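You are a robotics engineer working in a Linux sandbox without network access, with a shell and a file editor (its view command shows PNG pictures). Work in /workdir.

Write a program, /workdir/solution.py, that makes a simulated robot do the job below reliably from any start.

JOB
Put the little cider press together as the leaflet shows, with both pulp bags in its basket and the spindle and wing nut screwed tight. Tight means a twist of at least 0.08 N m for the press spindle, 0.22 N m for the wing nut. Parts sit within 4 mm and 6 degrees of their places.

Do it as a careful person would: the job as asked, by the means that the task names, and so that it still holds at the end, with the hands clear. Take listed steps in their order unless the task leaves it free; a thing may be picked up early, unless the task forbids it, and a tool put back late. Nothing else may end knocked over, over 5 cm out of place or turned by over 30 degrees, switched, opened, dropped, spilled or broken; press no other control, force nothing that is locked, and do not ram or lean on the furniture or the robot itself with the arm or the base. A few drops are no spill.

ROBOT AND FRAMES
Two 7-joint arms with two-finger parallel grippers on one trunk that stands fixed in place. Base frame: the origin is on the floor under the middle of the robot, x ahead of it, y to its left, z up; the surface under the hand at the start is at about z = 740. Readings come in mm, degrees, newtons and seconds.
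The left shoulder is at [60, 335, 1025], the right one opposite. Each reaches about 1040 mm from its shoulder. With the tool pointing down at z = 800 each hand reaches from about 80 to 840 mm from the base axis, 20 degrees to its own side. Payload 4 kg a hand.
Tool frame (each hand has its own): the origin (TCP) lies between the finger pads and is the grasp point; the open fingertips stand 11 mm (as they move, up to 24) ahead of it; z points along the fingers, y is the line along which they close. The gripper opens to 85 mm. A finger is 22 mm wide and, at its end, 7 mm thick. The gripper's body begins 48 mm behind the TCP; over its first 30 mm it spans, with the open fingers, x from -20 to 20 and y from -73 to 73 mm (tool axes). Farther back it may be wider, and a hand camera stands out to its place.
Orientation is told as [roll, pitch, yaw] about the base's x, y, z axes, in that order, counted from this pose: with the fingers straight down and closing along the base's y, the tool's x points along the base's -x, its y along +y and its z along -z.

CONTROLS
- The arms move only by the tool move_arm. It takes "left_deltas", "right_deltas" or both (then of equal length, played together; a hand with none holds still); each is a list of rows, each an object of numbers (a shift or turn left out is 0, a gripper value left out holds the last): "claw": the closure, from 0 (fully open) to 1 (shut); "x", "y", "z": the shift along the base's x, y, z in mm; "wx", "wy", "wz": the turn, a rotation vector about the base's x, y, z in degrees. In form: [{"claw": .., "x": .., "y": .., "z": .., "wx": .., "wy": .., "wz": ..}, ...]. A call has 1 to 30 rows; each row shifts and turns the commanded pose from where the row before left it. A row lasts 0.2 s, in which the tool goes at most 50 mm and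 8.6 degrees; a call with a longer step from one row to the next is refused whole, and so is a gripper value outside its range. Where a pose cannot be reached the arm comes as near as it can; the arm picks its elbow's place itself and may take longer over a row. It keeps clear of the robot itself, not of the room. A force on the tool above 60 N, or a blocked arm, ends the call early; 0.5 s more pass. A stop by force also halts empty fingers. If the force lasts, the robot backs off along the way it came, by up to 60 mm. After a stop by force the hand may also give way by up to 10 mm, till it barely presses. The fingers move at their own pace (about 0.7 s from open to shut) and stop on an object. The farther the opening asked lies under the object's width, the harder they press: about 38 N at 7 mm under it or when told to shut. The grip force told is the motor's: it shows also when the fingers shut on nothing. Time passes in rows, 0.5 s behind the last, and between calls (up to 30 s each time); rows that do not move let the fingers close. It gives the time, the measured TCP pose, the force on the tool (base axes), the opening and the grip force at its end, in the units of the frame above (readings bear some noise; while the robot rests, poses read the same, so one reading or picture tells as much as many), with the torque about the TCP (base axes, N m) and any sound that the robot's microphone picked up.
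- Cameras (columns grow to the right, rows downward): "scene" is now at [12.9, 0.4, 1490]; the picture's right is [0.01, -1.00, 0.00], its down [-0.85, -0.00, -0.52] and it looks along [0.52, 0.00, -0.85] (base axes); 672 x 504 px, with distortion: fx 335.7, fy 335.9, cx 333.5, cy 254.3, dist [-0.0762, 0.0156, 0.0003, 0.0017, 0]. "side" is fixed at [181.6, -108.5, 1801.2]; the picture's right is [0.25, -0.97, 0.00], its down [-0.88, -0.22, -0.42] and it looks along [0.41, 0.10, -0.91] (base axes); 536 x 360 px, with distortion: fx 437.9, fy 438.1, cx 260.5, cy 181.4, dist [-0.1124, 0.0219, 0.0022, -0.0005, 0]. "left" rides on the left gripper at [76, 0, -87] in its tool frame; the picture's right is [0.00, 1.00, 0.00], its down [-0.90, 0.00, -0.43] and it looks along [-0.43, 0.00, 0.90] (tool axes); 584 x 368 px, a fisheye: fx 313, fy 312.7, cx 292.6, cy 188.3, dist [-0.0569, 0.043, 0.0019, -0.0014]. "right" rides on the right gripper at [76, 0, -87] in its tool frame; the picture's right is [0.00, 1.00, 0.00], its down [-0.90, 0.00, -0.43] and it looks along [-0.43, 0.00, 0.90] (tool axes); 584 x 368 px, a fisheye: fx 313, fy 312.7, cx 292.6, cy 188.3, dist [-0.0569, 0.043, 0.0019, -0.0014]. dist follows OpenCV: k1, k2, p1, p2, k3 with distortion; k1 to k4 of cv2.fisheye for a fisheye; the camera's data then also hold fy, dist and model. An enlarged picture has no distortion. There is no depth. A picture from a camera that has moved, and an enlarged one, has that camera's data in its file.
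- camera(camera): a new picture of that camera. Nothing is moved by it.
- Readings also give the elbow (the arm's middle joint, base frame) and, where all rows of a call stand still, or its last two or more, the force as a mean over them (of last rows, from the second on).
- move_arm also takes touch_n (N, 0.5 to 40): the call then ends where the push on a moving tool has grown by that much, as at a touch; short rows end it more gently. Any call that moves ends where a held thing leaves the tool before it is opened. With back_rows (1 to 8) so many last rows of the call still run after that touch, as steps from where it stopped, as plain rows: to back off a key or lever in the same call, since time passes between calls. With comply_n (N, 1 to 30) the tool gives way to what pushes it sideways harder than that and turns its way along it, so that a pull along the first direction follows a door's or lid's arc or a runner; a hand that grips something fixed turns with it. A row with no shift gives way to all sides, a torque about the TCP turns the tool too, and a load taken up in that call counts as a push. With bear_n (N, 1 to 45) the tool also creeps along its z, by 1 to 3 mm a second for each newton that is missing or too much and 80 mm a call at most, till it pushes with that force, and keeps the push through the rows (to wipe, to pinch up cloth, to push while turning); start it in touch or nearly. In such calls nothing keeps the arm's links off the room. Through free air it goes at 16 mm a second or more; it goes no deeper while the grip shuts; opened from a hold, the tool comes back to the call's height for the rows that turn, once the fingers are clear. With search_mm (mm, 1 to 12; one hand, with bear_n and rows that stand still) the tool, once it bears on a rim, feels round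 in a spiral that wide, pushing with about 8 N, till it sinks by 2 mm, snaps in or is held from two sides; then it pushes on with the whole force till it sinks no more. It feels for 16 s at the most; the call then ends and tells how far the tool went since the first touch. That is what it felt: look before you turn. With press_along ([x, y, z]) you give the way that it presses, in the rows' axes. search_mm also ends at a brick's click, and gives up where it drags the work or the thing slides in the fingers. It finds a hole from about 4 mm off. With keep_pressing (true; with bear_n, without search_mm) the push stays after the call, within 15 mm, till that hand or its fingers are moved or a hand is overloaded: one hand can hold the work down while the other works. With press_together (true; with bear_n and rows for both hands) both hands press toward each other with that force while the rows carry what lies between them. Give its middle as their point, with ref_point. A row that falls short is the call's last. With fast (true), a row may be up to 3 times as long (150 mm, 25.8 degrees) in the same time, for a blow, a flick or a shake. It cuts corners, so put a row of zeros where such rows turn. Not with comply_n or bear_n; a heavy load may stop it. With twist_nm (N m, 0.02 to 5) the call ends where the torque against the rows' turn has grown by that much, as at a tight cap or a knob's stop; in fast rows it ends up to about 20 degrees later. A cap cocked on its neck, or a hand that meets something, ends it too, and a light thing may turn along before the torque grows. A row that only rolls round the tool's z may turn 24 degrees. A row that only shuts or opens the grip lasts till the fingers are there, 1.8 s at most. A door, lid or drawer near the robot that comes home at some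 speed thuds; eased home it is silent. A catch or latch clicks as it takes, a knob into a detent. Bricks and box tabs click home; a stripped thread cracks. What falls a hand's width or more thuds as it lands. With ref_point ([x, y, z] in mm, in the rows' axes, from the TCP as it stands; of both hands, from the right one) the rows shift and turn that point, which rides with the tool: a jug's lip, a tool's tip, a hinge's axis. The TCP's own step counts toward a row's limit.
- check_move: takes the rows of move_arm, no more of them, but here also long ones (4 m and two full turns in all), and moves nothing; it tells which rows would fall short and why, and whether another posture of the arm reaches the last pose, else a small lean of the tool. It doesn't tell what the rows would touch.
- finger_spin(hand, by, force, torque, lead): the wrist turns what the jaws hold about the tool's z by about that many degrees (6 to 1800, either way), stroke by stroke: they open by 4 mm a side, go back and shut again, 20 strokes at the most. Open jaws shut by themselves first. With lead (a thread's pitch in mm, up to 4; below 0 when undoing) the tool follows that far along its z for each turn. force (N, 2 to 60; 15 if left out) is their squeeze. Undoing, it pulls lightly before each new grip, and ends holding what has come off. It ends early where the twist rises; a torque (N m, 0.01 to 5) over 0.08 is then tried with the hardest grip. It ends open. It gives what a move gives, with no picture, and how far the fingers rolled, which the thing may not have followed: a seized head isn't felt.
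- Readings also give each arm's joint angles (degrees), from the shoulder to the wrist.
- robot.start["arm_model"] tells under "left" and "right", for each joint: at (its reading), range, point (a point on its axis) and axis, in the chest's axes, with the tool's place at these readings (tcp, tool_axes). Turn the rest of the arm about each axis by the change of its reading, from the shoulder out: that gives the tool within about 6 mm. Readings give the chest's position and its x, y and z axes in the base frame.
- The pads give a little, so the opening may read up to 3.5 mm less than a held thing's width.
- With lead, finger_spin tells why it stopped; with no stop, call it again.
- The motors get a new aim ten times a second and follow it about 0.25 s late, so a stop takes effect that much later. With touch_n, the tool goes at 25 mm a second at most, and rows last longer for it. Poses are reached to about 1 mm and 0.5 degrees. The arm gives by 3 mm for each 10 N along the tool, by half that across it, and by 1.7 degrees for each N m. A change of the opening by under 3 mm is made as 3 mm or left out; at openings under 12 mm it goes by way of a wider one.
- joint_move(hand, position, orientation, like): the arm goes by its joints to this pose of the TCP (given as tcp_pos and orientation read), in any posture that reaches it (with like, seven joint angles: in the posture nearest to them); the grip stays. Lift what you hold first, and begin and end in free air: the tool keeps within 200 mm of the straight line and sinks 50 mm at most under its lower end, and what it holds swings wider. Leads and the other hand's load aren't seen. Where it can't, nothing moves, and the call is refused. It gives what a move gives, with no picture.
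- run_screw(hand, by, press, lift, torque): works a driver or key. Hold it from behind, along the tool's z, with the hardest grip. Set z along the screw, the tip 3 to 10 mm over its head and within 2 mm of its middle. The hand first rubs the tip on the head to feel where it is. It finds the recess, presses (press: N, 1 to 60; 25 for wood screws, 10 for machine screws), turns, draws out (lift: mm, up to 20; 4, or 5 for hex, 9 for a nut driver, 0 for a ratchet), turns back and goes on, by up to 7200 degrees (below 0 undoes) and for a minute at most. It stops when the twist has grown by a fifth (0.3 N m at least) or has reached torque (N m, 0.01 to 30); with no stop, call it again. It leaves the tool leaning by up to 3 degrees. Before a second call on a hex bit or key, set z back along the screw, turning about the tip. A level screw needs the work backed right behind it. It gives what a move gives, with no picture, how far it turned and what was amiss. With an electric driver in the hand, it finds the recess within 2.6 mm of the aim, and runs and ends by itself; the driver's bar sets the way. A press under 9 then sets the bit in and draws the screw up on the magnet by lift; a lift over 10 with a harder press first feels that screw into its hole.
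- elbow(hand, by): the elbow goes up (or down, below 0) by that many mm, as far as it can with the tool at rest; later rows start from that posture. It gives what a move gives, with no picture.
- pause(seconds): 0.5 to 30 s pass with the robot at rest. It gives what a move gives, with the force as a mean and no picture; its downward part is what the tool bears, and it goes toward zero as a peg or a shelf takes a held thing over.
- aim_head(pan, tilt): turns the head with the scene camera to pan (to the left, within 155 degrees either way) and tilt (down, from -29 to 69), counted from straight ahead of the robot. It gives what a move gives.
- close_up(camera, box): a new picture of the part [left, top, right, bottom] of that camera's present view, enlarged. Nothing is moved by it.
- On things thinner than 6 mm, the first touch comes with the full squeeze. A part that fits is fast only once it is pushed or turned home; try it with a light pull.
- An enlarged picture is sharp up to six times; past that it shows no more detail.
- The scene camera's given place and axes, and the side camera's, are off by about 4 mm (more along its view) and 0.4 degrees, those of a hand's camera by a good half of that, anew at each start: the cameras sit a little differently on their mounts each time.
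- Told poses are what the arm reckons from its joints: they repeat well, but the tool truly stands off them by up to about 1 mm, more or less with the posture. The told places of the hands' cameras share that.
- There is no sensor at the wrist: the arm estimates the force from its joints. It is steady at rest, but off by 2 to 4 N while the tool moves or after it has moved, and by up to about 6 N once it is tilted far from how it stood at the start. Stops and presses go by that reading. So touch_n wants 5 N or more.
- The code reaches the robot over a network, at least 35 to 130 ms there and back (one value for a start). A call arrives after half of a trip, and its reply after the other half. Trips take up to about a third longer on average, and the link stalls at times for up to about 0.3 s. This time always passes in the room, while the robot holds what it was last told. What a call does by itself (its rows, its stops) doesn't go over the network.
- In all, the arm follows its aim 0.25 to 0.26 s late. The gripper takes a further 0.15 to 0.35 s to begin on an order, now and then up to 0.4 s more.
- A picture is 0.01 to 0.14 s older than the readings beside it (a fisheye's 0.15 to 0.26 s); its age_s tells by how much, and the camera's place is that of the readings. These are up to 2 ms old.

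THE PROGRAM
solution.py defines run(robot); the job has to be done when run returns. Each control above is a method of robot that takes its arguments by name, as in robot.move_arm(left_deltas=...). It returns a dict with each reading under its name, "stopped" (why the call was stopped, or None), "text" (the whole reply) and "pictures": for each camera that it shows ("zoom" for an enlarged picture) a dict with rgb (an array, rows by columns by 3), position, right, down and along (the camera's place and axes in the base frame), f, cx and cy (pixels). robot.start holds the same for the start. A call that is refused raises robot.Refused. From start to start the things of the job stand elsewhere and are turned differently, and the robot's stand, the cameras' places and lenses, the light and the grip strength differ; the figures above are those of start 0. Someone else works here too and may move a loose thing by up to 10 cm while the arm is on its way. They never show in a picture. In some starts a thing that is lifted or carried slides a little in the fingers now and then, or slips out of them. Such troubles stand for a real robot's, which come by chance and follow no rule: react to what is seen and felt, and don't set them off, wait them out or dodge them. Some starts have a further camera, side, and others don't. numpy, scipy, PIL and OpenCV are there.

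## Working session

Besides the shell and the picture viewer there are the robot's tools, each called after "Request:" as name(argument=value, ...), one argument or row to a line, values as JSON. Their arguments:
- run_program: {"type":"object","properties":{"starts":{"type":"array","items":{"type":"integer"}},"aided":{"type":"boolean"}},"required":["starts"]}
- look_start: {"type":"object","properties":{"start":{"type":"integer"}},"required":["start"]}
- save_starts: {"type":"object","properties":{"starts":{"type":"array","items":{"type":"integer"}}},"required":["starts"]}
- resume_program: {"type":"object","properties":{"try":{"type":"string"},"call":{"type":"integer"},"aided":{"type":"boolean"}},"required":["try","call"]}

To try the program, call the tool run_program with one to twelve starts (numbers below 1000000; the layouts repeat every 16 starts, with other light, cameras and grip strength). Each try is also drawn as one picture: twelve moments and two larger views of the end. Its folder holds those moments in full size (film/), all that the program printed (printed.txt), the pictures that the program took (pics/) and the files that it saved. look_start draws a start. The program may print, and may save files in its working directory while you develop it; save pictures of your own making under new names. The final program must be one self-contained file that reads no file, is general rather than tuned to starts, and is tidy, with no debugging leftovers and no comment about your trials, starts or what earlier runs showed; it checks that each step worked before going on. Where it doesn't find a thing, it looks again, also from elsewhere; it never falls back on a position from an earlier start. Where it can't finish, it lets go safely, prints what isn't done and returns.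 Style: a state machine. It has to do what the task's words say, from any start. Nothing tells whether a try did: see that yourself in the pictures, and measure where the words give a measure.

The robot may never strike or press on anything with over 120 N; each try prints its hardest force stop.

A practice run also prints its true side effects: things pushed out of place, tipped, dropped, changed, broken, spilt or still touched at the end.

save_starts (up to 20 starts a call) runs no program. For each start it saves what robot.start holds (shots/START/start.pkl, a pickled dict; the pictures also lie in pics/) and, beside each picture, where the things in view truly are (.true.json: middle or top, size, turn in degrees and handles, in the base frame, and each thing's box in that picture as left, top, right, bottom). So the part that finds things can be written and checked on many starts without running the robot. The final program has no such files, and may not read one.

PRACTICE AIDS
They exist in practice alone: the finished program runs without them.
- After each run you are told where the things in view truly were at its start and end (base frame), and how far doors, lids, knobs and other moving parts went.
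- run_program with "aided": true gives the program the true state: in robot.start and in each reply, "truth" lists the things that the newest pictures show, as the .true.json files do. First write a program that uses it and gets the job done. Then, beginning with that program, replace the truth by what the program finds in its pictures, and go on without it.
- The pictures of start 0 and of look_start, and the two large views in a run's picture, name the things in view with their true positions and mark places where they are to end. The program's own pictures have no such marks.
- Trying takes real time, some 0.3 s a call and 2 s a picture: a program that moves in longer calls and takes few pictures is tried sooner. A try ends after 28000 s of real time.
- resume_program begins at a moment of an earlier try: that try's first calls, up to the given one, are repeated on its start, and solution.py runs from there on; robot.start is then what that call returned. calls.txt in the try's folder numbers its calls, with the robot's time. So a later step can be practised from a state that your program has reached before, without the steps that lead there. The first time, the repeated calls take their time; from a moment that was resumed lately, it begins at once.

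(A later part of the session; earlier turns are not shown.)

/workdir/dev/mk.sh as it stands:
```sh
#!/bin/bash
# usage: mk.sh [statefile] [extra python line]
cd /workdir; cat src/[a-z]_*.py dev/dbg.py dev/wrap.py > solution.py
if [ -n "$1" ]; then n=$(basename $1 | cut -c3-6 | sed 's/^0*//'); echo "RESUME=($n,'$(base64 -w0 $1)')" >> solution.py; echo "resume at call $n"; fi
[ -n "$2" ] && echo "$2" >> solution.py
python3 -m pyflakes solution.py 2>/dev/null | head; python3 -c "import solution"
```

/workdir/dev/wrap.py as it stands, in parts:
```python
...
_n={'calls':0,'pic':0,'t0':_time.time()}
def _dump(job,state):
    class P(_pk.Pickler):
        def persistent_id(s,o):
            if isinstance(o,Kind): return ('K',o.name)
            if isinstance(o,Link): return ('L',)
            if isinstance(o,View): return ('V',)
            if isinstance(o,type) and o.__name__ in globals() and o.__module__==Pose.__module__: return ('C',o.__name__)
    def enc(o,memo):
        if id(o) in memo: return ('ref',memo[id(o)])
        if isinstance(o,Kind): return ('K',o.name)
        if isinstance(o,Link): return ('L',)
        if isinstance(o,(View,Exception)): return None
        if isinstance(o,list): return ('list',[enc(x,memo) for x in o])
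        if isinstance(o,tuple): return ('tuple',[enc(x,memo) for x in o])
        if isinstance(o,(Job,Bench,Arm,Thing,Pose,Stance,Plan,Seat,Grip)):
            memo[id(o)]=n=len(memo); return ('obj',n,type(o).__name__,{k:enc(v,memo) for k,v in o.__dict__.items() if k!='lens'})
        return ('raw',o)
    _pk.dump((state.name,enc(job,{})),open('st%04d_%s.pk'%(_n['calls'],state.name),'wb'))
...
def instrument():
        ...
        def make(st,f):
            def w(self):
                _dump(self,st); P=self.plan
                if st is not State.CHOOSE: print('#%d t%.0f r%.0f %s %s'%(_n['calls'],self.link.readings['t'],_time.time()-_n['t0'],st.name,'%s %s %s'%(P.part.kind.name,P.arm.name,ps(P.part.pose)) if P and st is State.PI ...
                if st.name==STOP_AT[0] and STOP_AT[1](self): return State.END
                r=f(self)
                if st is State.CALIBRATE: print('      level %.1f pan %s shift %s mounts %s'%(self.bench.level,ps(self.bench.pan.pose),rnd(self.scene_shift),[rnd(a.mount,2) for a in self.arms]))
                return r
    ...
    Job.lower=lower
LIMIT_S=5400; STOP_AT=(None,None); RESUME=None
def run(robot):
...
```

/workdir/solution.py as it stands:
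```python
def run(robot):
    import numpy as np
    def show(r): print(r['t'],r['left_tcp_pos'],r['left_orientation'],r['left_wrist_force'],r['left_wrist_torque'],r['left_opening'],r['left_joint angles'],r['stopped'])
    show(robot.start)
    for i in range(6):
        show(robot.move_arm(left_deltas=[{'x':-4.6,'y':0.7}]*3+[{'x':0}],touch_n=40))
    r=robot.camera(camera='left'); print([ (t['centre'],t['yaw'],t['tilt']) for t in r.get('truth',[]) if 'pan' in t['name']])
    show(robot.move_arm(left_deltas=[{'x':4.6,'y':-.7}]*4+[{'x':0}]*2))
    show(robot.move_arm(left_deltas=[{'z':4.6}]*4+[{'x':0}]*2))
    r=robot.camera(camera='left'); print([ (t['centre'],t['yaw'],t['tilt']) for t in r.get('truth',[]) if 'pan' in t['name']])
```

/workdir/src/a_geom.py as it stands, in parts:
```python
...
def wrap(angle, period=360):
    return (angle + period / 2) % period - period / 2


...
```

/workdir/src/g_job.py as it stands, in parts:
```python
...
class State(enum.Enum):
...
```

```bash
cd /workdir && python3 - <<'E'
def sub(f,a,b,n=1):
    s=open(f).read(); assert s.count(a)>=1,(f,a); open(f,'w').write(s.replace(a,b) if n==0 else s.replace(a,b,n))
W='dev/wrap.py'
sub(W,"def _dump(job,state):","""import builtins as _bi
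def print(*a,**k):
    k.pop('flush',None)
    with open('log.txt','a') as f: _bi.print(*a,file=f,**k)
    if str(a[0]).startswith(('Trouble','Not done','The press','pan','TIME','WATCH')): _bi.print('#%d'%_n['calls'],*a,**k)
def _dump(job,state):""")
sub(W,"                if st.name==STOP_AT[0]","                _n['tr']=_n.get('tr',0)+(st is State.RECOVER)\n                if _n['tr']>MAXTR: return State.END\n                if st.name==STOP_AT[0]")
sub(W,"LIMIT_S=5400;","MAXTR=99; LIMIT_S=5400;")
E
cat dev/fake.py; timeout 300 python3 dev/fake.py 2 2>&1 | tail -5 | cut -c1-300
```

```text
"""Kinematic stand-in: checks the planner on the 16 layouts."""
exec(open('/workdir/dev/vis.py').read())
import time
EXTRA={0:((666,169),(537,-332),(858,-354)),1:((618,327),(663,-168),(446,-276)),2:((715,219),(753,-228),(490,-100)),3:((621,275),(687,33),(457,-155)),5:((558,311),(632,-194),(330,-100)),6:((664,313),(745,-251),(605,-238)),7:((670,222),(600,-130),(561,-256)),9:((670,218),(588,-106),(446,-38)),10:((623,316),(539,1),(615,-259)),11:((725,364),(704,-140),(736,-5)),14:((716,203),(839,-357),(586,-330)),15:((674,315),(761,-85),(757,-233)),
 4:((570,300),(680,-200),(480,-220)),8:((667,266),(650,-380),(640,-60)),12:((610,350),(560,-300),(400,-200)),13:((660,230),(600,-350),(720,-80))}
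class Fake:
    class Refused(Exception): pass
    def __init__(s,st):
        s.start=st; s.r=dict(st); s.t=0; s.calls=0
    def move_arm(s,left_deltas=None,right_deltas=None,**o):
        h='left' if left_deltas else 'right'; rows=left_deltas or right_deltas; r=s.r; s.calls+=1
        assert 1<=len(rows)<=30
        p=np.array(r[h+'_tcp_pos'],float); R=Rotation.from_euler('xyz',r[h+'_orientation'],degrees=True).as_matrix(); stop=None
        for row in rows:
            d=vec(*[row.get(k,0) for k in 'xyz']); w=vec(*[row.get(k,0) for k in ('wx','wy','wz')])
            assert norm(d)<=50 and norm(w)<=8.6,row
            p=p+d; R=turn(w)@R; s.t+=max(.2,norm(d)/25*('touch_n' in o))
            if 'claw' in row:
                op=float(np.interp(row['claw'],[0,.25,.5,.7,.85,1],[85.2,64.3,42.4,25.2,12.4,0])); s.t+=.8
                r[h+'_opening']=op if op>1 or not J.plan else J.plan.grip.width
            if 'touch_n' in o and J.floor(h,p,R): stop='touch'; break
        if 'twist_nm' in o: stop='twist'; p[2]-=17
        s.t+=.6
        r[h+'_tcp_pos']=p; r[h+'_orientation']=Rotation.from_matrix(R).as_euler('xyz',degrees=True)
        A=J.arms[h=='right']; pose=Pose(p,R@TOOL_DOWN); w=A.wrist(pose); r[h+'_elbow']=(w+A.shoulder)/2+UP*200
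        ja=list(r[h+'_joint angles']); ja[6]=180-A.roll(A.stance_for(pose)); r[h+'_joint angles']=ja
        return dict(r,stopped=stop)
    def finger_spin(s,**o): return dict(s.r,stopped='twist')
class J2(Job):
    def floor(s,h,p,R):
        A=s.arms[h=='right']; pose=Pose(p,R@TOOL_DOWN)
        if not A.load: return s.st in('calibrate','pull_pan') and pose(vec(0,0,24))[2]<776
        foot=(pose*A.load.local).p
        if s.st=='seat' and A.load.kind is not BAG:
            sp=s.bench.pan.pose(s.plan.goal.p); return norm(flat(foot-sp))<15 and foot[2]<sp[2]+s.plan.seat.release+3*(norm(flat(foot-sp))>6)
        return s.st=='set_down' and foot[2]<740
    def survey(s):
        for a in s.arms: s.park(a)
        return s.onward()
    def pan_sightings(s,arm,vp):
        print('   views',arm.name,[bool(s.look_from_above(arm,s.bench.pan.pose(vec(0,0,54)),125,d,r)) for d,r in vp])
    def calibrate(s):
        s.pan_sightings(s.arms[0],[(260,(40,70)),(180,(110,130)),(250,(180,200)),(180,(250,230)),(230,(320,290))])
        s.touch_pan_floor(s.arms[0],s.bench.pan.pose.p,bearing(s.bench.pan.pose.p-s.arms[0].shoulder)+175); s.rise(s.arms[0],30)
        s.pan_sightings(s.arms[1],[(270,(30,60)),(200,(100,70)),(240,(190,150))]); s.builder=s.arms[0]; s.pan_is_sure=True; return State.PULL_PAN
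    def sight(s,*a): pass
    def look_at_load(s,*a): pass
    def look_at_pan(s,*a): pass
class V:
    screens=[]
    def clutter(s,sp,r): return np.zeros(len(sp))
Arm.look=lambda s,*a: V()
match_pan=lambda v,p,*a:(p,1.)
fit=lambda v,sh,p,*a,**k:(p,1.)
for n in map(int,sys.argv[1:]):
    T=truth(n); R=Fake(load(f'/workdir/shots/{n}/start.pkl')); J=J2(R); B=J.bench; B.overview=V()
    for k,p in T:
        if k!='stave': B.add(dict(pan=PAN,hoop=HOOP,bag=BAG,board=BOARD,block=BLOCK)[k],p)
    c=np.mean([p.p for k,p in T if k=='stave'],0); B.add(RACK,Pose.at(c[0],c[1],740))
    for k,p in zip((HOLDER,NUT,WASHER),EXTRA[n]): B.add(k,Pose.at(*p,740,n*37*(k is NUT)))
    B.area=cv2.convexHull(np.vstack([t.corners[:,:2] for t in B.things]).astype(np.float32))[:,0]
    B.add(LEAFLET,Pose.at(c[0]+340,c[1]-250,740)*LEAFLET.rest)
    st=State.SURVEY; log=[]; t0=time.time(); print('layout',n)
    for i in range(200):
        if st is State.END: break
        J.st=st.name.lower()
        try: nx=getattr(J,J.st)()
        except Trouble as e: print('  TROUBLE',J.st,e,J.plan and J.plan.part.kind.name); break
        if st is State.CHOOSE and nx is State.PICK and J.plan.part.kind is not STAVE:
            P=J.plan; log.append('%s:%s%s c%.1f'%(P.part.kind.name[-5:],P.arm.name[0],'' if P.seat else '>(%.0f,%.0f) lean%.0f'%(*P.goal.p[:2],norm(P.pick.lean)),P.cost))
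        st=nx
    print('  ',' | '.join(log)); print('   robot %.0fs calls %d cpu %.0fs'%(R.t,R.calls,time.time()-t0),flush=True)
   views left [True, True, True, True, True]
   views right [True, True, True]
The press is put together.
   hoop:l c0.2 | indle:l c0.6 | p bag:r>(460,20) lean0 c1.1 | p bag:l c0.6 | p bag:r>(460,20) lean17 c1.4 | p bag:l c0.5 | board:r>(439,32) lean0 c2.1 | board:l c1.0 | board:r>(481,8) lean0 c2.4 | board:l c1.1 | block:r>(460,-200) lean0 c0.9 | block:l c0.7 | block:r>(460,-200) lean0 c0.6 | block:l c
   robot 953s calls 446 cpu 9s
```

```bash
cd /workdir && dev/mk.sh "" "LIMIT_S=2700; MAXTR=3"
```

```text
(no output)
```

Request:
run_program(
  starts=[8,2,36,45,33,39],
  aided=true,
)

```text
start 8: the program ran to its end; ended at 539 s after 328 calls; force stops 0; side effects: none; picture: runs/026_start8/film.png
truly, at the start (base frame, mm): cider press pan middle [585.0, 92.0, 767.0], turned -16.0 degrees; oak stave middle [465.0, 435.0, 805.0], turned -90.0 degrees; oak stave middle [465.0, 385.0, 805.0], turned -90.0 degrees; oak stave middle [465.0, 335.0, 805.0], turned -90.0 degrees; oak stave middle [465.0, 285.0, 805.0], turned -90.0 degrees; oak stave middle [520.0, 435.0, 805.0], turned -90.0 degrees; oak stave middle [520.0, 385.0, 805.0], turned -90.0 degrees; oak stave middle [520.0, 335.0, 805.0], turned -90.0 degrees; oak stave middle [520.0, 285.0, 805.0], turned -90.0 degrees; basket hoop middle [712.0, 432.0, 749.0], turned -67.0 degrees; pulp bag middle [547.0, -92.0, 792.0], turned 107.0 degrees; half round board middle [609.0, -274.0, 753.0], turned -80.0 degrees; pressing block middle [564.0, -185.0, 752.0], turned -55.0 degrees; pulp bag middle [463.0, -268.0, 792.0], turned -55.0 degrees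; half round board middle [471.0, -170.0, 753.0], turned -90.0 degrees; pressing block middle [450.0, -392.0, 752.0], turned -169.0 degrees
truly, at the end (base frame, mm): cider press pan middle [585.0, 92.0, 767.0], turned -16.0 degrees; oak stave middle [632.0, 70.0, 835.0], turned -128.0 degrees; oak stave middle [534.0, 97.0, 835.0], turned -83.0 degrees; oak stave middle [582.0, 158.0, 835.0], turned -173.0 degrees; oak stave middle [595.0, 49.0, 835.0], turned -173.0 degrees; oak stave middle [643.0, 111.0, 835.0], turned -83.0 degrees; oak stave middle [545.0, 138.0, 835.0], turned -128.0 degrees; oak stave middle [555.0, 60.0, 835.0], turned -38.0 degrees; oak stave middle [622.0, 147.0, 835.0], turned -38.0 degrees; basket hoop middle [712.0, 432.0, 749.0], turned -67.0 degrees; pulp bag middle [547.0, -92.0, 792.0], turned 107.0 degrees; half round board middle [609.0, -274.0, 753.0], turned -80.0 degrees; pressing block middle [564.0, -185.0, 752.0], turned -55.0 degrees; pulp bag middle [463.0, -268.0, 792.0], turned -55.0 degrees; half round board middle [471.0, -170.0, 753.0], turned -90.0 degrees; pressing block middle [450.0, -392.0, 752.0], turned -169.0 degrees
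#265 Trouble while the robot takes the part: the hoop is not where it was seen.
#280 Trouble while the robot takes a close look at the pan: the pan is not where it was seen.
#297 Trouble while the robot takes the part: the hoop is not where it was seen.
#328 Trouble while the robot looks for a missing thing with the hands' cameras: no hoop is to be seen.
#328 pan (589.0 103.8 739.1 yaw -15.7 tilt 0.0) calls 328 t 539.3 real 702

start 2: the program ran to its end; ended at 196 s after 92 calls; force stops 0; side effects: none; picture: runs/026_start2/film.png
truly, at the start (base frame, mm): cider press pan middle [701.0, 79.0, 767.0], turned 82.0 degrees; oak stave middle [516.0, 385.0, 805.0], turned -90.0 degrees; oak stave middle [516.0, 335.0, 805.0], turned -90.0 degrees; oak stave middle [516.0, 285.0, 805.0], turned -90.0 degrees; oak stave middle [516.0, 235.0, 805.0], turned -90.0 degrees; oak stave middle [571.0, 385.0, 805.0], turned -90.0 degrees; oak stave middle [571.0, 335.0, 805.0], turned -90.0 degrees; oak stave middle [571.0, 285.0, 805.0], turned -90.0 degrees; oak stave middle [571.0, 235.0, 805.0], turned -90.0 degrees; basket hoop middle [695.0, 393.0, 749.0], turned -97.0 degrees; pulp bag middle [834.0, -113.0, 792.0], turned 175.0 degrees; half round board middle [721.0, -110.0, 753.0], turned -72.0 degrees; pressing block middle [715.0, -342.0, 752.0], turned 45.0 degrees; pulp bag middle [704.0, -425.0, 792.0], turned -73.0 degrees; half round board middle [530.0, -320.0, 753.0], turned 65.0 degrees; pressing block middle [639.0, -182.0, 752.0], turned 84.0 degrees
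truly, at the end (base frame, mm): cider press pan middle [684.0, 82.0, 767.0], turned 82.0 degrees; oak stave middle [516.0, 385.0, 805.0], turned -90.0 degrees; oak stave middle [516.0, 335.0, 805.0], turned -90.0 degrees; oak stave middle [516.0, 285.0, 805.0], turned -90.0 degrees; oak stave middle [516.0, 235.0, 805.0], turned -90.0 degrees; oak stave middle [571.0, 385.0, 805.0], turned -90.0 degrees; oak stave middle [571.0, 335.0, 805.0], turned -90.0 degrees; oak stave middle [571.0, 285.0, 805.0], turned -90.0 degrees; oak stave middle [571.0, 235.0, 805.0], turned -90.0 degrees; basket hoop middle [695.0, 393.0, 749.0], turned -97.0 degrees; pulp bag middle [834.0, -113.0, 792.0], turned 175.0 degrees; half round board middle [721.0, -110.0, 753.0], turned -72.0 degrees; pressing block middle [715.0, -342.0, 752.0], turned 45.0 degrees; pulp bag middle [704.0, -425.0, 792.0], turned -73.0 degrees; half round board middle [530.0, -320.0, 753.0], turned 65.0 degrees; pressing block middle [639.0, -182.0, 752.0], turned 84.0 degrees
#56 Trouble while the robot takes a close look at the pan: the pan is not where it was seen.
#68 Trouble while the robot chooses the next part and the way to take it: no hand can take the stave.
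#80 Trouble while the robot chooses the next part and the way to take it: no hand can take the stave.
#92 Trouble while the robot chooses the next part and the way to take it: no hand can take the stave.
#92 pan (673.1 84.2 740.0 yaw 82.1 tilt 0.0) calls 92 t 196.3 real 262

start 36: the program ran to its end; ended at 487 s after 303 calls; force stops 0; side effects: none; picture: runs/026_start36/film.png
truly, at the start (base frame, mm): cider press pan middle [517.0, 124.0, 767.0], turned -175.0 degrees; oak stave middle [366.0, 435.0, 805.0], turned -90.0 degrees; oak stave middle [366.0, 385.0, 805.0], turned -90.0 degrees; oak stave middle [366.0, 335.0, 805.0], turned -90.0 degrees; oak stave middle [366.0, 285.0, 805.0], turned -90.0 degrees; oak stave middle [421.0, 435.0, 805.0], turned -90.0 degrees; oak stave middle [421.0, 385.0, 805.0], turned -90.0 degrees; oak stave middle [421.0, 335.0, 805.0], turned -90.0 degrees; oak stave middle [421.0, 285.0, 805.0], turned -90.0 degrees; basket hoop middle [641.0, 461.0, 749.0], turned 65.0 degrees; pulp bag middle [536.0, -80.0, 792.0], turned -20.0 degrees; half round board middle [339.0, -59.0, 753.0], turned -92.0 degrees; pressing block middle [365.0, 34.0, 752.0], turned 87.0 degrees; pulp bag middle [629.0, -382.0, 792.0], turned -69.0 degrees; half round board middle [357.0, -177.0, 753.0], turned -92.0 degrees; pressing block middle [491.0, -371.0, 752.0], turned -5.0 degrees
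truly, at the end (base frame, mm): cider press pan middle [517.0, 124.0, 767.0], turned -175.0 degrees; oak stave middle [567.0, 137.0, 835.0], turned -63.0 degrees; oak stave middle [466.0, 128.0, 835.0], turned -108.0 degrees; oak stave middle [535.0, 164.0, 835.0], turned -18.0 degrees; oak stave middle [571.0, 95.0, 835.0], turned -108.0 degrees; oak stave middle [501.0, 59.0, 835.0], turned 162.0 degrees; oak stave middle [493.0, 160.0, 835.0], turned -153.0 degrees; oak stave middle [469.0, 86.0, 835.0], turned -62.0 degrees; oak stave middle [543.0, 63.0, 835.0], turned -153.0 degrees; basket hoop middle [641.0, 461.0, 749.0], turned 65.0 degrees; pulp bag middle [536.0, -80.0, 792.0], turned -20.0 degrees; half round board middle [339.0, -59.0, 753.0], turned -92.0 degrees; pressing block middle [365.0, 34.0, 752.0], turned 87.0 degrees; pulp bag middle [629.0, -382.0, 792.0], turned -69.0 degrees; half round board middle [357.0, -177.0, 753.0], turned -92.0 degrees; pressing block middle [491.0, -371.0, 752.0], turned -5.0 degrees
#260 Trouble while the robot takes the part: the hoop is not where it was seen.
#275 Trouble while the robot takes a close look at the pan: the pan is not where it was seen.
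#289 Trouble while the robot takes a close look at the pan: the pan is not where it was seen.
#303 Trouble while the robot takes a close look at the pan: the pan is not where it was seen.
#303 pan (517.8 111.2 739.8 yaw -175.2 tilt 0.0) calls 303 t 487.1 real 644

start 45: the program ran to its end; ended at 594 s after 363 calls; force stops 0; side effects: none; picture: runs/026_start45/film.png
truly, at the start (base frame, mm): cider press pan middle [568.0, 43.0, 767.0], turned -89.0 degrees; oak stave middle [466.0, 385.0, 805.0], turned -90.0 degrees; oak stave middle [466.0, 335.0, 805.0], turned -90.0 degrees; oak stave middle [466.0, 285.0, 805.0], turned -90.0 degrees; oak stave middle [466.0, 235.0, 805.0], turned -90.0 degrees; oak stave middle [521.0, 385.0, 805.0], turned -90.0 degrees; oak stave middle [521.0, 335.0, 805.0], turned -90.0 degrees; oak stave middle [521.0, 285.0, 805.0], turned -90.0 degrees; oak stave middle [521.0, 235.0, 805.0], turned -90.0 degrees; basket hoop middle [679.0, 418.0, 749.0], turned 20.0 degrees; pulp bag middle [560.0, -149.0, 792.0], turned 156.0 degrees; half round board middle [420.0, -23.0, 753.0], turned -180.0 degrees; pressing block middle [490.0, -121.0, 752.0], turned -106.0 degrees; pulp bag middle [641.0, -229.0, 792.0], turned 179.0 degrees; half round board middle [402.0, 96.0, 753.0], turned 175.0 degrees; pressing block middle [738.0, -293.0, 752.0], turned -33.0 degrees
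truly, at the end (base frame, mm): cider press pan middle [568.0, 43.0, 767.0], turned -89.0 degrees; oak stave middle [630.0, 65.0, 835.0], turned -66.0 degrees; oak stave middle [529.0, 63.0, 835.0], turned -111.0 degrees; oak stave middle [600.0, 95.0, 835.0], turned -21.0 degrees; oak stave middle [632.0, 23.0, 835.0], turned -111.0 degrees; oak stave middle [561.0, -8.0, 835.0], turned -21.0 degrees; oak stave middle [558.0, 93.0, 835.0], turned -156.0 degrees; oak stave middle [530.0, 21.0, 835.0], turned -66.0 degrees; oak stave middle [602.0, -7.0, 835.0], turned -156.0 degrees; basket hoop middle [679.0, 418.0, 749.0], turned 20.0 degrees; pulp bag middle [560.0, -149.0, 792.0], turned 156.0 degrees; half round board middle [420.0, -23.0, 753.0], turned -180.0 degrees; pressing block middle [490.0, -121.0, 752.0], turned -106.0 degrees; pulp bag middle [641.0, -229.0, 792.0], turned 179.0 degrees; half round board middle [402.0, 96.0, 753.0], turned 175.0 degrees; pressing block middle [738.0, -293.0, 752.0], turned -33.0 degrees
#297 Trouble while the robot takes the part: the hoop is not where it was seen.
#315 Trouble while the robot takes the part: the hoop is not where it was seen.
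#346 Trouble while the robot looks for a missing thing with the hands' cameras: no hoop is to be seen.
#363 Trouble while the robot takes the part: the hoop is not where it was seen.
#363 pan (580.0 44.6 739.2 yaw -88.9 tilt 0.0) calls 363 t 593.8 real 819

start 33: the program ran to its end; ended at 576 s after 344 calls; force stops 0; side effects: none; picture: runs/026_start33/film.png
truly, at the start (base frame, mm): cider press pan middle [501.0, 170.0, 767.0], turned -92.0 degrees; oak stave middle [415.0, 485.0, 805.0], turned -90.0 degrees; oak stave middle [415.0, 435.0, 805.0], turned -90.0 degrees; oak stave middle [415.0, 385.0, 805.0], turned -90.0 degrees; oak stave middle [415.0, 335.0, 805.0], turned -90.0 degrees; oak stave middle [470.0, 485.0, 805.0], turned -90.0 degrees; oak stave middle [470.0, 435.0, 805.0], turned -90.0 degrees; oak stave middle [470.0, 385.0, 805.0], turned -90.0 degrees; oak stave middle [470.0, 335.0, 805.0], turned -90.0 degrees; basket hoop middle [658.0, 445.0, 749.0], turned 171.0 degrees; pulp bag middle [662.0, 91.0, 792.0], turned 8.0 degrees; half round board middle [597.0, -297.0, 753.0], turned 49.0 degrees; pressing block middle [448.0, -201.0, 752.0], turned 91.0 degrees; pulp bag middle [638.0, -57.0, 792.0], turned 150.0 degrees; half round board middle [501.0, 18.0, 753.0], turned -79.0 degrees; pressing block middle [402.0, -11.0, 752.0], turned 76.0 degrees
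truly, at the end (base frame, mm): cider press pan middle [501.0, 170.0, 767.0], turned -92.0 degrees; oak stave middle [563.0, 148.0, 835.0], turned -114.0 degrees; oak stave middle [462.0, 150.0, 835.0], turned -69.0 degrees; oak stave middle [494.0, 221.0, 835.0], turned -159.0 degrees; oak stave middle [533.0, 118.0, 835.0], turned -159.0 degrees; oak stave middle [565.0, 190.0, 835.0], turned -69.0 degrees; oak stave middle [463.0, 192.0, 835.0], turned -114.0 degrees; oak stave middle [491.0, 120.0, 835.0], turned -24.0 degrees; oak stave middle [536.0, 220.0, 835.0], turned -24.0 degrees; basket hoop middle [658.0, 445.0, 749.0], turned 171.0 degrees; pulp bag middle [662.0, 91.0, 792.0], turned 8.0 degrees; half round board middle [597.0, -297.0, 753.0], turned 49.0 degrees; pressing block middle [448.0, -201.0, 752.0], turned 91.0 degrees; pulp bag middle [638.0, -57.0, 792.0], turned 150.0 degrees; half round board middle [501.0, 18.0, 753.0], turned -79.0 degrees; pressing block middle [402.0, -11.0, 752.0], turned 76.0 degrees
#283 Trouble while the robot takes the part: the hoop is not where it was seen.
#298 Trouble while the robot takes a close look at the pan: the pan is not where it was seen.
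#313 Trouble while the robot takes the part: the hoop is not where it was seen.
#344 Trouble while the robot looks for a missing thing with the hands' cameras: no hoop is to be seen.
#344 pan (513.3 166.8 739.7 yaw -90.7 tilt 0.0) calls 344 t 575.6 real 778

start 39: the program ran to its end; ended at 823 s after 428 calls; force stops 0; side effects: none; picture: runs/026_start39/film.png
truly, at the start (base frame, mm): cider press pan middle [671.0, 79.0, 767.0], turned 1.0 degrees; oak stave middle [465.0, 385.0, 805.0], turned -90.0 degrees; oak stave middle [465.0, 335.0, 805.0], turned -90.0 degrees; oak stave middle [465.0, 285.0, 805.0], turned -90.0 degrees; oak stave middle [465.0, 235.0, 805.0], turned -90.0 degrees; oak stave middle [520.0, 385.0, 805.0], turned -90.0 degrees; oak stave middle [520.0, 335.0, 805.0], turned -90.0 degrees; oak stave middle [520.0, 285.0, 805.0], turned -90.0 degrees; oak stave middle [520.0, 235.0, 805.0], turned -90.0 degrees; basket hoop middle [658.0, 348.0, 749.0], turned 27.0 degrees; pulp bag middle [726.0, -123.0, 792.0], turned 116.0 degrees; half round board middle [484.0, -154.0, 753.0], turned -1.0 degrees; pressing block middle [656.0, -400.0, 752.0], turned 132.0 degrees; pulp bag middle [464.0, -335.0, 792.0], turned -176.0 degrees; half round board middle [464.0, -23.0, 753.0], turned 166.0 degrees; pressing block middle [715.0, -268.0, 752.0], turned 123.0 degrees
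truly, at the end (base frame, mm): cider press pan middle [644.0, 74.0, 767.0], turned 2.0 degrees; oak stave middle [694.0, 109.0, 835.0], turned -66.0 degrees; oak stave middle [592.0, 106.0, 835.0], turned -112.0 degrees; oak stave middle [663.0, 138.0, 835.0], turned -21.0 degrees; oak stave middle [695.0, 67.0, 835.0], turned -111.0 degrees; oak stave middle [624.0, 35.0, 835.0], turned -21.0 degrees; oak stave middle [621.0, 136.0, 835.0], turned -156.0 degrees; oak stave middle [594.0, 64.0, 835.0], turned -66.0 degrees; oak stave middle [666.0, 36.0, 835.0], turned -156.0 degrees; basket hoop middle [658.0, 348.0, 749.0], turned 27.0 degrees; pulp bag middle [726.0, -123.0, 792.0], turned 116.0 degrees; half round board middle [484.0, -154.0, 753.0], turned -1.0 degrees; pressing block middle [656.0, -400.0, 752.0], turned 132.0 degrees; pulp bag middle [464.0, -335.0, 792.0], turned -176.0 degrees; half round board middle [464.0, -23.0, 753.0], turned 166.0 degrees; pressing block middle [715.0, -268.0, 752.0], turned 123.0 degrees
#210 Trouble while the robot puts the part into its seat: the stave does not go into its seat.
#263 Trouble while the robot puts the part into its seat: the stave does not go into its seat.
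#413 Trouble while the robot takes the part: the hoop is not where it was seen.
#428 Trouble while the robot takes a close look at the pan: the pan is not where it was seen.
#428 pan (643.2 86.4 739.1 yaw 83.4 tilt 0.0) calls 428 t 822.9 real 1231
```

```bash
cd /workdir && sed -n 14,75p runs/026_start8/log.txt | cut -c1-190; echo ...; tail -32 runs/026_start8/log.txt | cut -c1-190; echo; sed -n 12,24p runs/026_start2/log.txt | cut -c1-200
```

```text
#39 t70 r77 PULL_PAN 
#39 t70 r77 PICK stave left (465.7 436.1 745.1 yaw 0.2 tilt 0.0)
      #43 find rack 1.72 (493.0 361.2 739.1 yaw -0.3 tilt 0.0)
#50 t95 r100 SEAT 
      #57 load [-0.9, 0.0, 0.2] [-0.1, -0.3, 0.1] q(1.0, 1.0) TRUE-est [-1.0, -0.0, 2.0] yaw 1 tilt 0/0.2
      #58 look_at_pan [0.0, 0.6, 0.0] [0.0, 0.0, 0.0] q0.92
      #65 stop[l] stopped in row 6 (left hand): the force on the too F[0.1, -1.1, 1.9] T[0.17, 0.14, 0.11] z886.7 
      lower True [-0.1, -0.2, -0.1]
#68 t120 r134 CHECK 
      #70 check [-0.1, -0.1, -0.1] [-0.4, -0.0, 0.0] q1.00
      seated TRUE-est [-1.0, -1.0, 1.0] yaw 0 tilt 0/0.0
#70 t122 r136 PICK stave left (520.9 436.1 745.1 yaw -0.3 tilt 0.0)
      #72 find rack 1.75 (493.6 361.0 739.1 yaw -0.2 tilt 0.0)
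#77 t135 r149 SEAT 
      #84 load [-0.4, 0.0, 0.4] [-0.1, -0.1, 0.1] q(0.98, 0.98) TRUE-est [-1.0, -0.0, 1.0] yaw 0 tilt 0/0.2
      #85 look_at_pan [-0.4, -0.0, 0.0] [0.0, 0.0, -0.1] q0.79
      #92 stop[l] stopped in row 6 (left hand): the force on the too F[-0.5, 0.9, 1.9] T[-0.06, 0.0, 0.01] z887.1 
      lower True [-0.2, -0.4, 0.6]
#95 t163 r190 CHECK 
      #97 check [0.0, -0.6, -0.3] [-0.3, -0.1, -0.1] q1.00
      seated TRUE-est [-1.0, -0.0, 1.0] yaw 0 tilt 0/0.0
#97 t164 r193 PICK stave left (465.8 286.2 745.1 yaw -0.2 tilt 0.0)
      #99 find rack 1.76 (493.7 359.9 739.1 yaw -0.1 tilt 0.0)
#103 t178 r207 SEAT 
      #110 load [-0.3, 0.0, 0.1] [-0.1, -0.1, 0.2] q(0.97, 0.98) TRUE-est [-1.0, -1.0, 1.0] yaw 0 tilt 0/0.3
      #111 look_at_pan [0.1, -0.2, 0.0] [0.0, 0.0, 0.1] q0.92
      #117 stop[l] stopped in row 6 (left hand): the force on the too F[0.1, -0.4, 2.7] T[0.04, -0.1, -0.06] z886.8 
      lower True [0.3, -0.1, -0.5]
#120 t206 r247 CHECK 
      #122 check [0.1, 0.5, -0.3] [0.3, 0.2, 0.1] q0.95
      seated TRUE-est [-1.0, -1.0, 1.0] yaw 0 tilt 0/0.0
#122 t207 r249 PICK stave left (521.1 284.9 745.1 yaw -0.1 tilt 0.0)
      #124 find rack 1.69 (494.7 360.0 739.1 yaw -0.4 tilt 0.0)
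#129 t220 r261 SEAT 
      #136 load [-0.3, -0.0, -0.2] [0.2, 0.1, 0.1] q(0.96, 0.99) TRUE-est [-1.0, -0.0, 1.0] yaw 0 tilt 0/0.1
      #137 look_at_pan [0.2, -0.7, 0.0] [0.0, 0.0, 0.1] q0.93
      #144 stop[l] stopped in row 6 (left hand): the force on the too F[-0.5, 0.1, 2.0] T[-0.01, -0.06, -0.05] z886.4 
      lower True [0.3, -0.2, -0.2]
#147 t247 r302 CHECK 
      #149 check [0.2, 0.4, -0.2] [0.3, -0.1, -0.0] q0.99
      seated TRUE-est [-1.0, -1.0, 1.0] yaw 0 tilt 0/0.0
#149 t248 r304 PICK stave left (522.0 334.8 745.1 yaw -0.4 tilt 0.0)
      #151 find rack 1.81 (494.1 359.8 739.1 yaw -0.4 tilt 0.0)
#156 t260 r316 SEAT 
      #163 load [-0.5, -0.0, 0.0] [-0.0, -0.2, 0.2] q(0.95, 1.0) TRUE-est [-0.0, -0.0, 2.0] yaw 0 tilt 0/0.1
      #164 look_at_pan [0.6, 0.0, 0.0] [0.0, 0.0, -0.2] q0.94
      #168 stop[l] stopped in row 6 (left hand): the force on the too F[0.9, 1.2, 1.2] T[-0.22, 0.18, 0.02] z886.6 
      lower True [-0.2, -0.1, -0.6]
#171 t286 r351 CHECK 
      #173 check [0.0, 0.7, -0.2] [0.6, 0.1, 0.1] q0.97
      seated TRUE-est [-0.0, -1.0, 1.0] yaw 0 tilt 0/0.0
#173 t287 r353 PICK stave left (466.4 335.0 745.1 yaw -0.4 tilt 0.0)
      #175 find rack 1.78 (493.9 359.2 739.1 yaw -0.0 tilt 0.0)
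#179 t298 r364 SEAT 
      #186 load [-0.7, 0.0, 0.3] [-0.1, -0.1, 0.2] q(0.97, 0.97) TRUE-est [-1.0, -0.0, 1.0] yaw -0 tilt 0/0.5
      #187 look_at_pan [-0.6, 0.0, 0.0] [0.0, 0.0, 0.2] q0.89
      #194 stop[l] stopped in row 6 (left hand): the force on the too F[0.8, -0.5, 1.9] T[0.05, 0.06, 0.1] z886.3 
      lower True [0.2, -0.1, -0.9]
#197 t327 r405 CHECK 
      #199 check [-0.0, -0.2, 0.4] [0.2, 0.1, -0.2] q0.93
      seated TRUE-est [-1.0, -1.0, 1.0] yaw 0 tilt 0/0.0
#199 t328 r407 PICK stave left (466.4 384.2 745.1 yaw -0.0 tilt 0.0)
...
#266 t434 r553 SURVEY 
      survey pan 1.15, lp bag 1.83, lp bag 1.82, holder 1.62, hoop 1.67, board 1.82, board 1.80, block 1.70, block 1.63, ng nut 1.52, washer 1.36
#276 t440 r571 FIND_PAN 
      #278 pan (591.1 105.4 739.1 yaw -15.5 tilt 0.0) q0.30
      #280 pan (592.6 103.7 739.1 yaw -13.3 tilt 0.0) q0.50
Trouble while the robot takes a close look at the pan: the pan is not where it was seen.
#280 t455 r585 RECOVER 
#281 t457 r587 SURVEY 
      survey pan 1.15, lp bag 1.84, lp bag 1.82, holder 1.62, hoop 1.68, board 1.82, board 1.81, block 1.68, block 1.63, ng nut 1.52, washer 1.36
#290 t464 r605 FIND_PAN 
      #292 pan (590.9 105.3 739.1 yaw -15.9 tilt 0.0) q0.51
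      #294 pan (592.4 105.9 739.1 yaw -14.9 tilt 0.0) q0.61
#294 t478 r621 PICK hoop left (717.4 436.7 739.1 yaw 0.0 tilt 0.0)
      #297 find hoop 0.88 (722.5 442.4 739.1 yaw 0.0 tilt 0.0)
Trouble while the robot takes the part: the hoop is not where it was seen.
#297 t484 r628 RECOVER 
#298 t486 r629 SURVEY 
      survey pan 1.21, lp bag 1.83, lp bag 1.82, holder 1.62, hoop 0.77, board 1.82, board 1.81, block 1.68, block 1.63, ng nut 1.52, washer 1.36
#308 t493 r649 FIND_PAN 
      #310 pan (589.0 103.8 739.1 yaw -15.7 tilt 0.0) q0.65
#310 t504 r660 SEEK 
      #313 find hoop 0.40 (593.4 80.8 739.1 yaw 0.0 tilt 0.0)
      #315 find hoop 0.59 (528.0 134.8 739.1 yaw 0.0 tilt 0.0)
      #317 find hoop 0.89 (803.2 -631.4 739.1 yaw 0.0 tilt 0.0)
      #319 find hoop 0.88 (538.5 -622.6 739.1 yaw 0.0 tilt 0.0)
      #322 find hoop 0.65 (632.2 148.8 739.1 yaw 0.0 tilt 0.0)
      #324 find hoop 0.72 (583.1 142.8 739.1 yaw 0.0 tilt 0.0)
      #326 find hoop 0.15 (675.1 190.5 739.1 yaw 0.0 tilt 0.0)
      #328 find hoop 0.44 (741.0 374.9 739.1 yaw 0.0 tilt 0.0)
Trouble while the robot looks for a missing thing with the hands' cameras: no hoop is to be seen.
#328 t539 r702 RECOVER 
pan (589.0 103.8 739.1 yaw -15.7 tilt 0.0) calls 328 t 539.3 real 702

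      #41 pan (688.5 81.6 742.7 yaw 82.5 tilt 0.0) q0.88
      level 740.0 pan (689.9 80.1 740.0 yaw 82.2 tilt 0.0) shift [8.0, 0.3, 0.0] mounts [[0.71, -1.3, -0.58, 0.1, 0.02, -0.01], [0.92, 0.23, 2.6, 0.27, -0.0, 0.04]]
#41 t74 r80 PULL_PAN 
      #46 stop[l] stopped in row 9 (left hand): the force on the too F[-1.4, 0.8, 2.4] T[-0.12, 0.05, 0.08] z799.9 
      #48 stop[l] stopped in row 17 (left hand): the force on the to F[-0.1, -0.1, 1.5] T[-0.02, 0.12, -0.12] z808.4 
      #50 stop[l] stopped in row 4 (left hand): the force on the too F[0.3, -0.2, 0.9] T[0.02, 0.12, -0.02] z811.3 
#51 t100 r104 FIND_PAN 
      #54 pan (644.2 88.3 740.0 yaw 64.7 tilt 0.0) q0.22
      #56 pan (646.0 88.3 740.0 yaw 100.9 tilt 0.0) q0.19
Trouble while the robot takes a close look at the pan: the pan is not where it was seen.
#56 t109 r115 RECOVER 
#57 t112 r116 SURVEY 
      survey pan 1.72, pan 1.71, rack 1.83, lp bag 1.88, lp bag 1.83, holder 1.67, hoop 1.59, board 1.76, board 1.70, block 1.71, block 1.64, ng nut 1.41, washer 1.40
```

```bash
cd /workdir && for s in 36 45 33 39; do echo == $s; grep -E "load|lower|since|check|Trouble|sound" runs/026_start$s/log.txt | awk '{$1=$1};1' | sed -e 's/TRUE-est//' -e 's/stop\[l\] None//' -e "s/the left tool went since the first touch//" | cut -c1-130 | grep -vE "^lower True" | head -70; done | head -150
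```

```text
== 36
#57 load [-0.8, 0.3, 0.1] [0.0, -0.2, 0.1] q(0.88, 0.99)  [1.0, -1.0, 1.0] yaw -0 tilt 0/0.1
#68 check [-0.0, 0.2, 0.3] [0.6, -0.2, -0.1] q0.97
#81 load [0.1, 0.3, 0.1] [0.1, -0.1, -0.1] q(0.99, 0.99)  [1.0, -1.0, 1.0] yaw 0 tilt 0/0.3
#92 check [-0.7, 1.6, -0.4] [0.8, 0.1, -0.1] q0.93
#106 load [-0.6, 0.3, -0.1] [0.2, -0.1, -0.0] q(0.9, 0.98)  [0.0, 0.0, 1.0] yaw -0 tilt 0/0.2
#119 check [-0.1, -0.3, -0.4] [-0.2, 0.2, -0.1] q0.98
#133 load [0.0, 0.3, 0.2] [0.0, -0.2, -0.1] q(0.94, 0.98)  [0.0, 0.0, -0.0] yaw -0 tilt 0/0.2
#143 check [0.1, 0.4, 0.5] [0.4, -0.1, -0.2] q0.94
#156 load [-0.2, 0.1, -0.1] [-0.1, 0.2, 0.0] q(0.96, 0.98)  [1.0, 1.0, -0.0] yaw 0 tilt 0/0.3
#168 check [0.1, 0.0, -0.5] [0.0, -0.3, -0.0] q0.99
#182 load [-0.7, 0.3, 0.0] [0.1, -0.1, 0.1] q(0.95, 0.97)  [1.0, 0.0, 0.0] yaw -0 tilt 0/0.2
#195 check [0.4, -0.2, -0.2] [-0.3, 0.1, 0.2] q0.96
#208 load [-0.1, 0.3, 0.3] [0.0, -0.3, -0.0] q(0.89, 0.99)  [1.0, -1.0, 1.0] yaw -0 tilt 0/0.3
#221 check [-0.1, 0.2, -0.2] [0.5, -0.1, -0.2] q0.93
#234 load [-0.6, 0.4, 0.2] [0.0, -0.2, 0.0] q(0.96, 0.97)  [1.0, -1.0, 1.0] yaw 0 tilt 0/0.3
#247 check [-0.5, 1.0, 0.1] [0.6, 0.0, 0.0] q0.88
Trouble while the robot takes the part: the hoop is not where it was seen.
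Trouble while the robot takes a close look at the pan: the pan is not where it was seen.
Trouble while the robot takes a close look at the pan: the pan is not where it was seen.
Trouble while the robot takes a close look at the pan: the pan is not where it was seen.
== 45
#56 load [2.4, 0.3, 2.1] [0.2, 2.7, -0.1] q(0.74, 0.99)  [2.0, 5.0, -2.0] yaw 0 tilt 0/2.8
#64  F[-2.0, -1.8, 6.4] T[-0.09, -0.13, 0.08] z907.2 [': [-0.9, 0.8, -1.8]']
lower False [-0.7, -0.5, 18.1]
#68 load [3.4, 0.2, -4.4] [0.5, -7.7, -0.2] q(0.79, 1.0)  [2.0, 5.0, -5.0] yaw -0 tilt 5/7.7
#81 check [-0.1, -0.9, 1.1] [-0.2, -0.1, -0.0] q0.95
#96 load [-1.2, 0.1, 0.0] [0.1, -0.1, 0.0] q(0.97, 1.0)  [0.0, 0.0, 1.0] yaw 0 tilt 0/0.1
#109 check [-0.0, 0.8, -0.2] [0.4, 0.0, 0.0] q0.94
#124 load [-1.4, 0.1, -0.1] [-0.0, 0.1, 0.1] q(0.98, 0.98)  [0.0, 1.0, 1.0] yaw 1 tilt 0/0.3
#137 check [-0.6, -1.7, 0.4] [-0.2, 0.0, -0.2] q0.99
#151 load [-0.9, 0.2, 0.2] [0.1, 0.1, 0.0] q(0.98, 0.96)  [1.0, 1.0, 1.0] yaw 0 tilt 0/0.2
#164 check [-0.1, 0.8, 0.1] [0.2, 0.1, -0.1] q0.99
#180 load [0.1, -0.1, 0.0] [-0.1, -0.2, 0.1] q(0.6, 0.68)  [-1.0, 1.0, -18.0] yaw 0 tilt 0/0.3
#188  F[-5.0, 0.5, 7.9] T[0.06, -0.04, 0.01] z904.8 [': [1.3, 0.2, -1.7]']
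lower False [2.0, 0.4, 17.0]
#192 load [-1.2, 0.2, 16.5] [-0.4, -0.7, 0.2] q(0.6, 0.99)  [-1.0, 0.0, 1.0] yaw 0 tilt 1/0.6
#205 check [-0.0, -0.0, 0.4] [-0.2, -0.2, 0.3] q0.99
#219 load [-1.0, 0.2, -0.2] [-0.1, 0.1, 0.1] q(0.98, 0.98)  [0.0, 1.0, 1.0] yaw 0 tilt 0/0.2
#232 check [-0.1, -0.1, 0.7] [0.1, -0.0, -0.0] q0.97
#245 load [-1.7, 0.2, 0.1] [0.1, -0.0, -0.1] q(0.98, 1.0)  [-0.0, 1.0, 1.0] yaw 0 tilt 0/0.2
#258 check [0.0, 1.3, 0.1] [0.4, -0.1, -0.0] q0.95
#271 load [-1.4, 0.2, 0.0] [0.1, 0.0, 0.1] q(0.97, 0.99)  [-0.0, 1.0, 1.0] yaw 0 tilt 0/0.4
#284 check [0.0, 0.7, -0.1] [0.3, 0.1, -0.0] q0.93
Trouble while the robot takes the part: the hoop is not where it was seen.
Trouble while the robot takes the part: the hoop is not where it was seen.
Trouble while the robot looks for a missing thing with the hands' cameras: no hoop is to be seen.
Trouble while the robot takes the part: the hoop is not where it was seen.
== 33
#55 load [-1.1, -0.1, 0.2] [-0.0, -0.1, -0.0] q(1.0, 0.99)  [0.0, 1.0, 1.0] yaw 0 tilt 0/0.5
#68 check [-0.2, -0.4, 0.4] [-0.2, -0.2, -0.1] q1.00
#81 load [-0.8, -0.2, 0.2] [-0.1, -0.0, -0.0] q(0.95, 0.99)  [-0.0, 1.0, 1.0] yaw 0 tilt 0/0.2
#94 check [-0.5, -0.5, -0.2] [-0.3, -0.2, -0.4] q1.00
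#110 load [-0.7, -0.1, 0.2] [-0.3, -0.0, 0.0] q(0.98, 0.98)  [-0.0, 1.0, 1.0] yaw -0 tilt 0/0.3
#123 check [-0.3, 0.5, 0.0] [0.4, 0.3, 0.1] q0.93
#137 load [2.7, -0.0, 8.1] [0.0, 4.2, 0.2] q(0.65, 1.0)  [-6.0, 3.0, -4.0] yaw 0 tilt 1/4.2
#145  F[4.1, 2.6, 5.8] T[0.1, -0.04, -0.07] z915.2 [': [0.2, -2.0, -2.2]']
lower False [1.3, -1.6, 18.9]
#149 load [-3.3, -0.1, 1.9] [0.5, -5.5, -0.2] q(0.8, 0.98)  [0.0, 0.0, -0.0] yaw 0 tilt 5/5.5
#162 check [-0.2, 0.5, 0.6] [0.2, -0.1, 0.1] q0.98
#178 load [-0.8, -0.2, -0.1] [0.0, -0.1, 0.1] q(0.94, 0.94)  [1.0, -0.0, 0.0] yaw 0 tilt 0/0.2
#191 check [0.1, 1.3, 0.1] [0.4, 0.2, 0.0] q0.98
#205 load [-0.7, -0.2, 0.2] [-0.2, -0.0, 0.2] q(0.98, 0.99)  [-1.0, 1.0, 1.0] yaw 0 tilt 0/0.4
#218 check [-0.0, 0.6, 0.9] [0.4, 0.2, -0.2] q0.92
#232 load [0.7, 0.0, 14.3] [-0.1, 1.5, 0.1] q(0.57, 0.77)  [0.0, -2.0, -7.0] yaw 0 tilt 0/1.6
#244 check [0.4, -0.6, 0.2] [-0.3, -0.1, 0.0] q0.99
#257 load [-0.9, -0.1, -0.0] [-0.1, 0.1, -0.0] q(1.0, 1.0)  [-0.0, -0.0, -0.0] yaw -0 tilt 0/0.3
#270 check [-0.6, -1.9, -0.4] [-0.5, 0.4, 0.5] q1.00
Trouble while the robot takes the part: the hoop is not where it was seen.
Trouble while the robot takes a close look at the pan: the pan is not where it was seen.
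Trouble while the robot takes the part: the hoop is not where it was seen.
Trouble while the robot looks for a missing thing with the hands' cameras: no hoop is to be seen.
== 39
#69 load [-0.5, 0.4, 0.2] [0.1, 0.0, -0.0] q(0.98, 0.97)  [1.0, -0.0, 2.0] yaw -0 tilt 0/0.2
#81 check [0.0, 0.6, 0.4] [0.4, -0.0, -0.0] q0.96
#94 load [-0.7, 0.4, 0.4] [0.1, 0.0, -0.0] q(0.98, 0.97)  [1.0, -1.0, 2.0] yaw -0 tilt 0/0.4
#107 check [-0.8, 0.5, -0.1] [0.3, 0.0, -0.0] q0.95
#122 load [-1.1, 0.4, 0.0] [0.1, 0.0, 0.1] q(0.95, 0.96)  [0.0, 0.0, 1.0] yaw -0 tilt 0/0.1
#135 check [-0.3, -0.8, 0.3] [-0.2, 0.1, 0.2] q0.99
#150 load [-0.7, 0.4, 0.2] [0.2, 0.1, 0.1] q(0.95, 0.98)  [1.0, -1.0, 1.0] yaw 1 tilt 0/0.3
#163 check [-0.4, 0.6, 0.3] [0.3, -0.0, -0.0] q0.99
#177 load [3.0, 0.0, -3.5] [-0.2, 2.9, 0.3] q(0.87, 1.0)  [-5.0, 2.0, -3.0] yaw 0 tilt 0/3.0
#185  F[-0.5, -4.0, 8.7] T[0.18, 0.24, -0.1] z904.0 [': [-1.2, 1.6, -0.1]']
lower False [-1.6, 0.0, 20.9]
#189 load [-0.1, 0.2, -0.0] [-0.1, -0.5, 0.1] q(0.93, 0.98)  [-4.0, 2.0, -3.0] yaw 0 tilt 3/0.7
#197  F[0.1, -2.2, 8.3] T[-0.34, 0.06, -0.2] z903.8 [': [-1.5, 2.5, 0.1]']
lower False [-1.5, 0.7, 20.8]
#201 load [0.1, 0.2, -0.3] [-0.1, -0.6, 0.1] q(0.9, 0.99)  [-5.0, 3.0, -3.0] yaw -0 tilt 3/0.2
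#209  F[0.1, -3.9, 8.1] T[-0.12, 0.02, -0.12] z903.4 [': [-1.3, 1.2, 0.0]']
lower False [-0.7, 0.4, 20.7]
Trouble while the robot puts the part into its seat: the stave does not go into its seat.
#230 load [-0.1, 0.2, -0.2] [0.0, -1.0, 0.1] q(0.97, 0.97)  [-5.0, 3.0, -2.0] yaw 1 tilt 3/0.6
#238  F[1.2, -2.9, 6.7] T[-0.26, 0.35, -0.12] z903.5 [': [-1.1, 2.2, 0.0]']
lower False [-0.9, 0.2, 20.7]
#242 load [0.3, 0.3, -0.5] [-0.2, -0.6, -0.0] q(0.93, 0.97)  [-5.0, 3.0, -3.0] yaw 0 tilt 3/0.5
#250  F[0.0, -2.9, 7.5] T[-0.22, 0.22, -0.17] z903.3 [': [-1.0, 2.5, -0.1]']
lower False [-1.0, 0.5, 20.9]
#254 load [0.2, 0.3, -0.2] [-0.1, -0.6, 0.1] q(0.87, 0.99)  [-5.0, 3.0, -2.0] yaw 0 tilt 4/0.2
#262  F[-0.1, -4.1, 7.6] T[-0.03, -0.06, -0.07] z903.1 [': [-1.8, 1.7, 0.0]']
lower False [-1.5, 0.9, 19.9]
Trouble while the robot puts the part into its seat: the stave does not go into its seat.
#283 load [-0.3, 0.2, -0.5] [0.0, -1.6, 0.0] q(0.97, 1.0)  [-4.0, 3.0, -1.0] yaw 0 tilt 4/0.7
#291  F[-1.0, -4.5, 8.2] T[0.05, 0.09, -0.05] z902.8 [': [-1.4, 1.7, 0.0]']
lower False [-0.7, -0.5, 20.0]
#295 load [0.1, 0.3, -0.2] [-0.2, -0.8, 0.1] q(0.88, 0.98)  [-5.0, 3.0, -1.0] yaw 0 tilt 3/1.2
#303  F[2.1, -4.0, 8.1] T[-0.07, 0.09, -0.02] z902.6 [': [-1.4, 1.4, 0.0]']
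lower False [-1.7, -1.0, 19.2]
#307 load [-1.7, 0.3, 0.2] [-0.2, -3.5, 0.0] q(0.8, 0.99)  [-1.0, 1.0, -0.0] yaw 0 tilt 4/2.4
#315 stop[l] stopped in row 3 (left hand): it sank and bears ag F[0.6, 0.8, 0.4] T[-0.23, -0.04, -0.2] z885.3 [': [1.3, -3.3, -17.
#320 check [0.3, -0.2, 0.3] [0.1, -0.3, 0.1] q0.98
#333 load [-1.1, 0.4, -0.1] [-0.1, 0.1, 0.2] q(0.96, 0.97)  [1.0, 0.0, 1.0] yaw -0 tilt 0/0.2
#346 check [0.6, -0.1, 0.5] [0.0, 0.1, -0.1] q0.98
#361 load [-1.4, 0.4, 0.2] [0.1, 0.1, -0.1] q(0.96, 1.0)  [1.0, -0.0, 1.0] yaw -0 tilt 0/0.4
#374 check [-0.1, 0.6, 0.1] [0.3, 0.0, 0.0] q0.97
#388 load [4.8, 0.1, -5.5] [0.0, -2.7, 0.3] q(0.84, 0.97)  [2.0, 4.0, -5.0] yaw 0 tilt 0/2.6
#393  F[1.5, -0.6, 6.8] T[-0.01, -0.09, 0.22] z886.8 [': [-1.3, -3.5, -3.5]']
#398 check [-0.3, 0.5, 0.3] [0.0, 0.0, -0.8] q0.94
Trouble while the robot takes the part: the hoop is not where it was seen.
Trouble while the robot takes a close look at the pan: the pan is not where it was seen.
```

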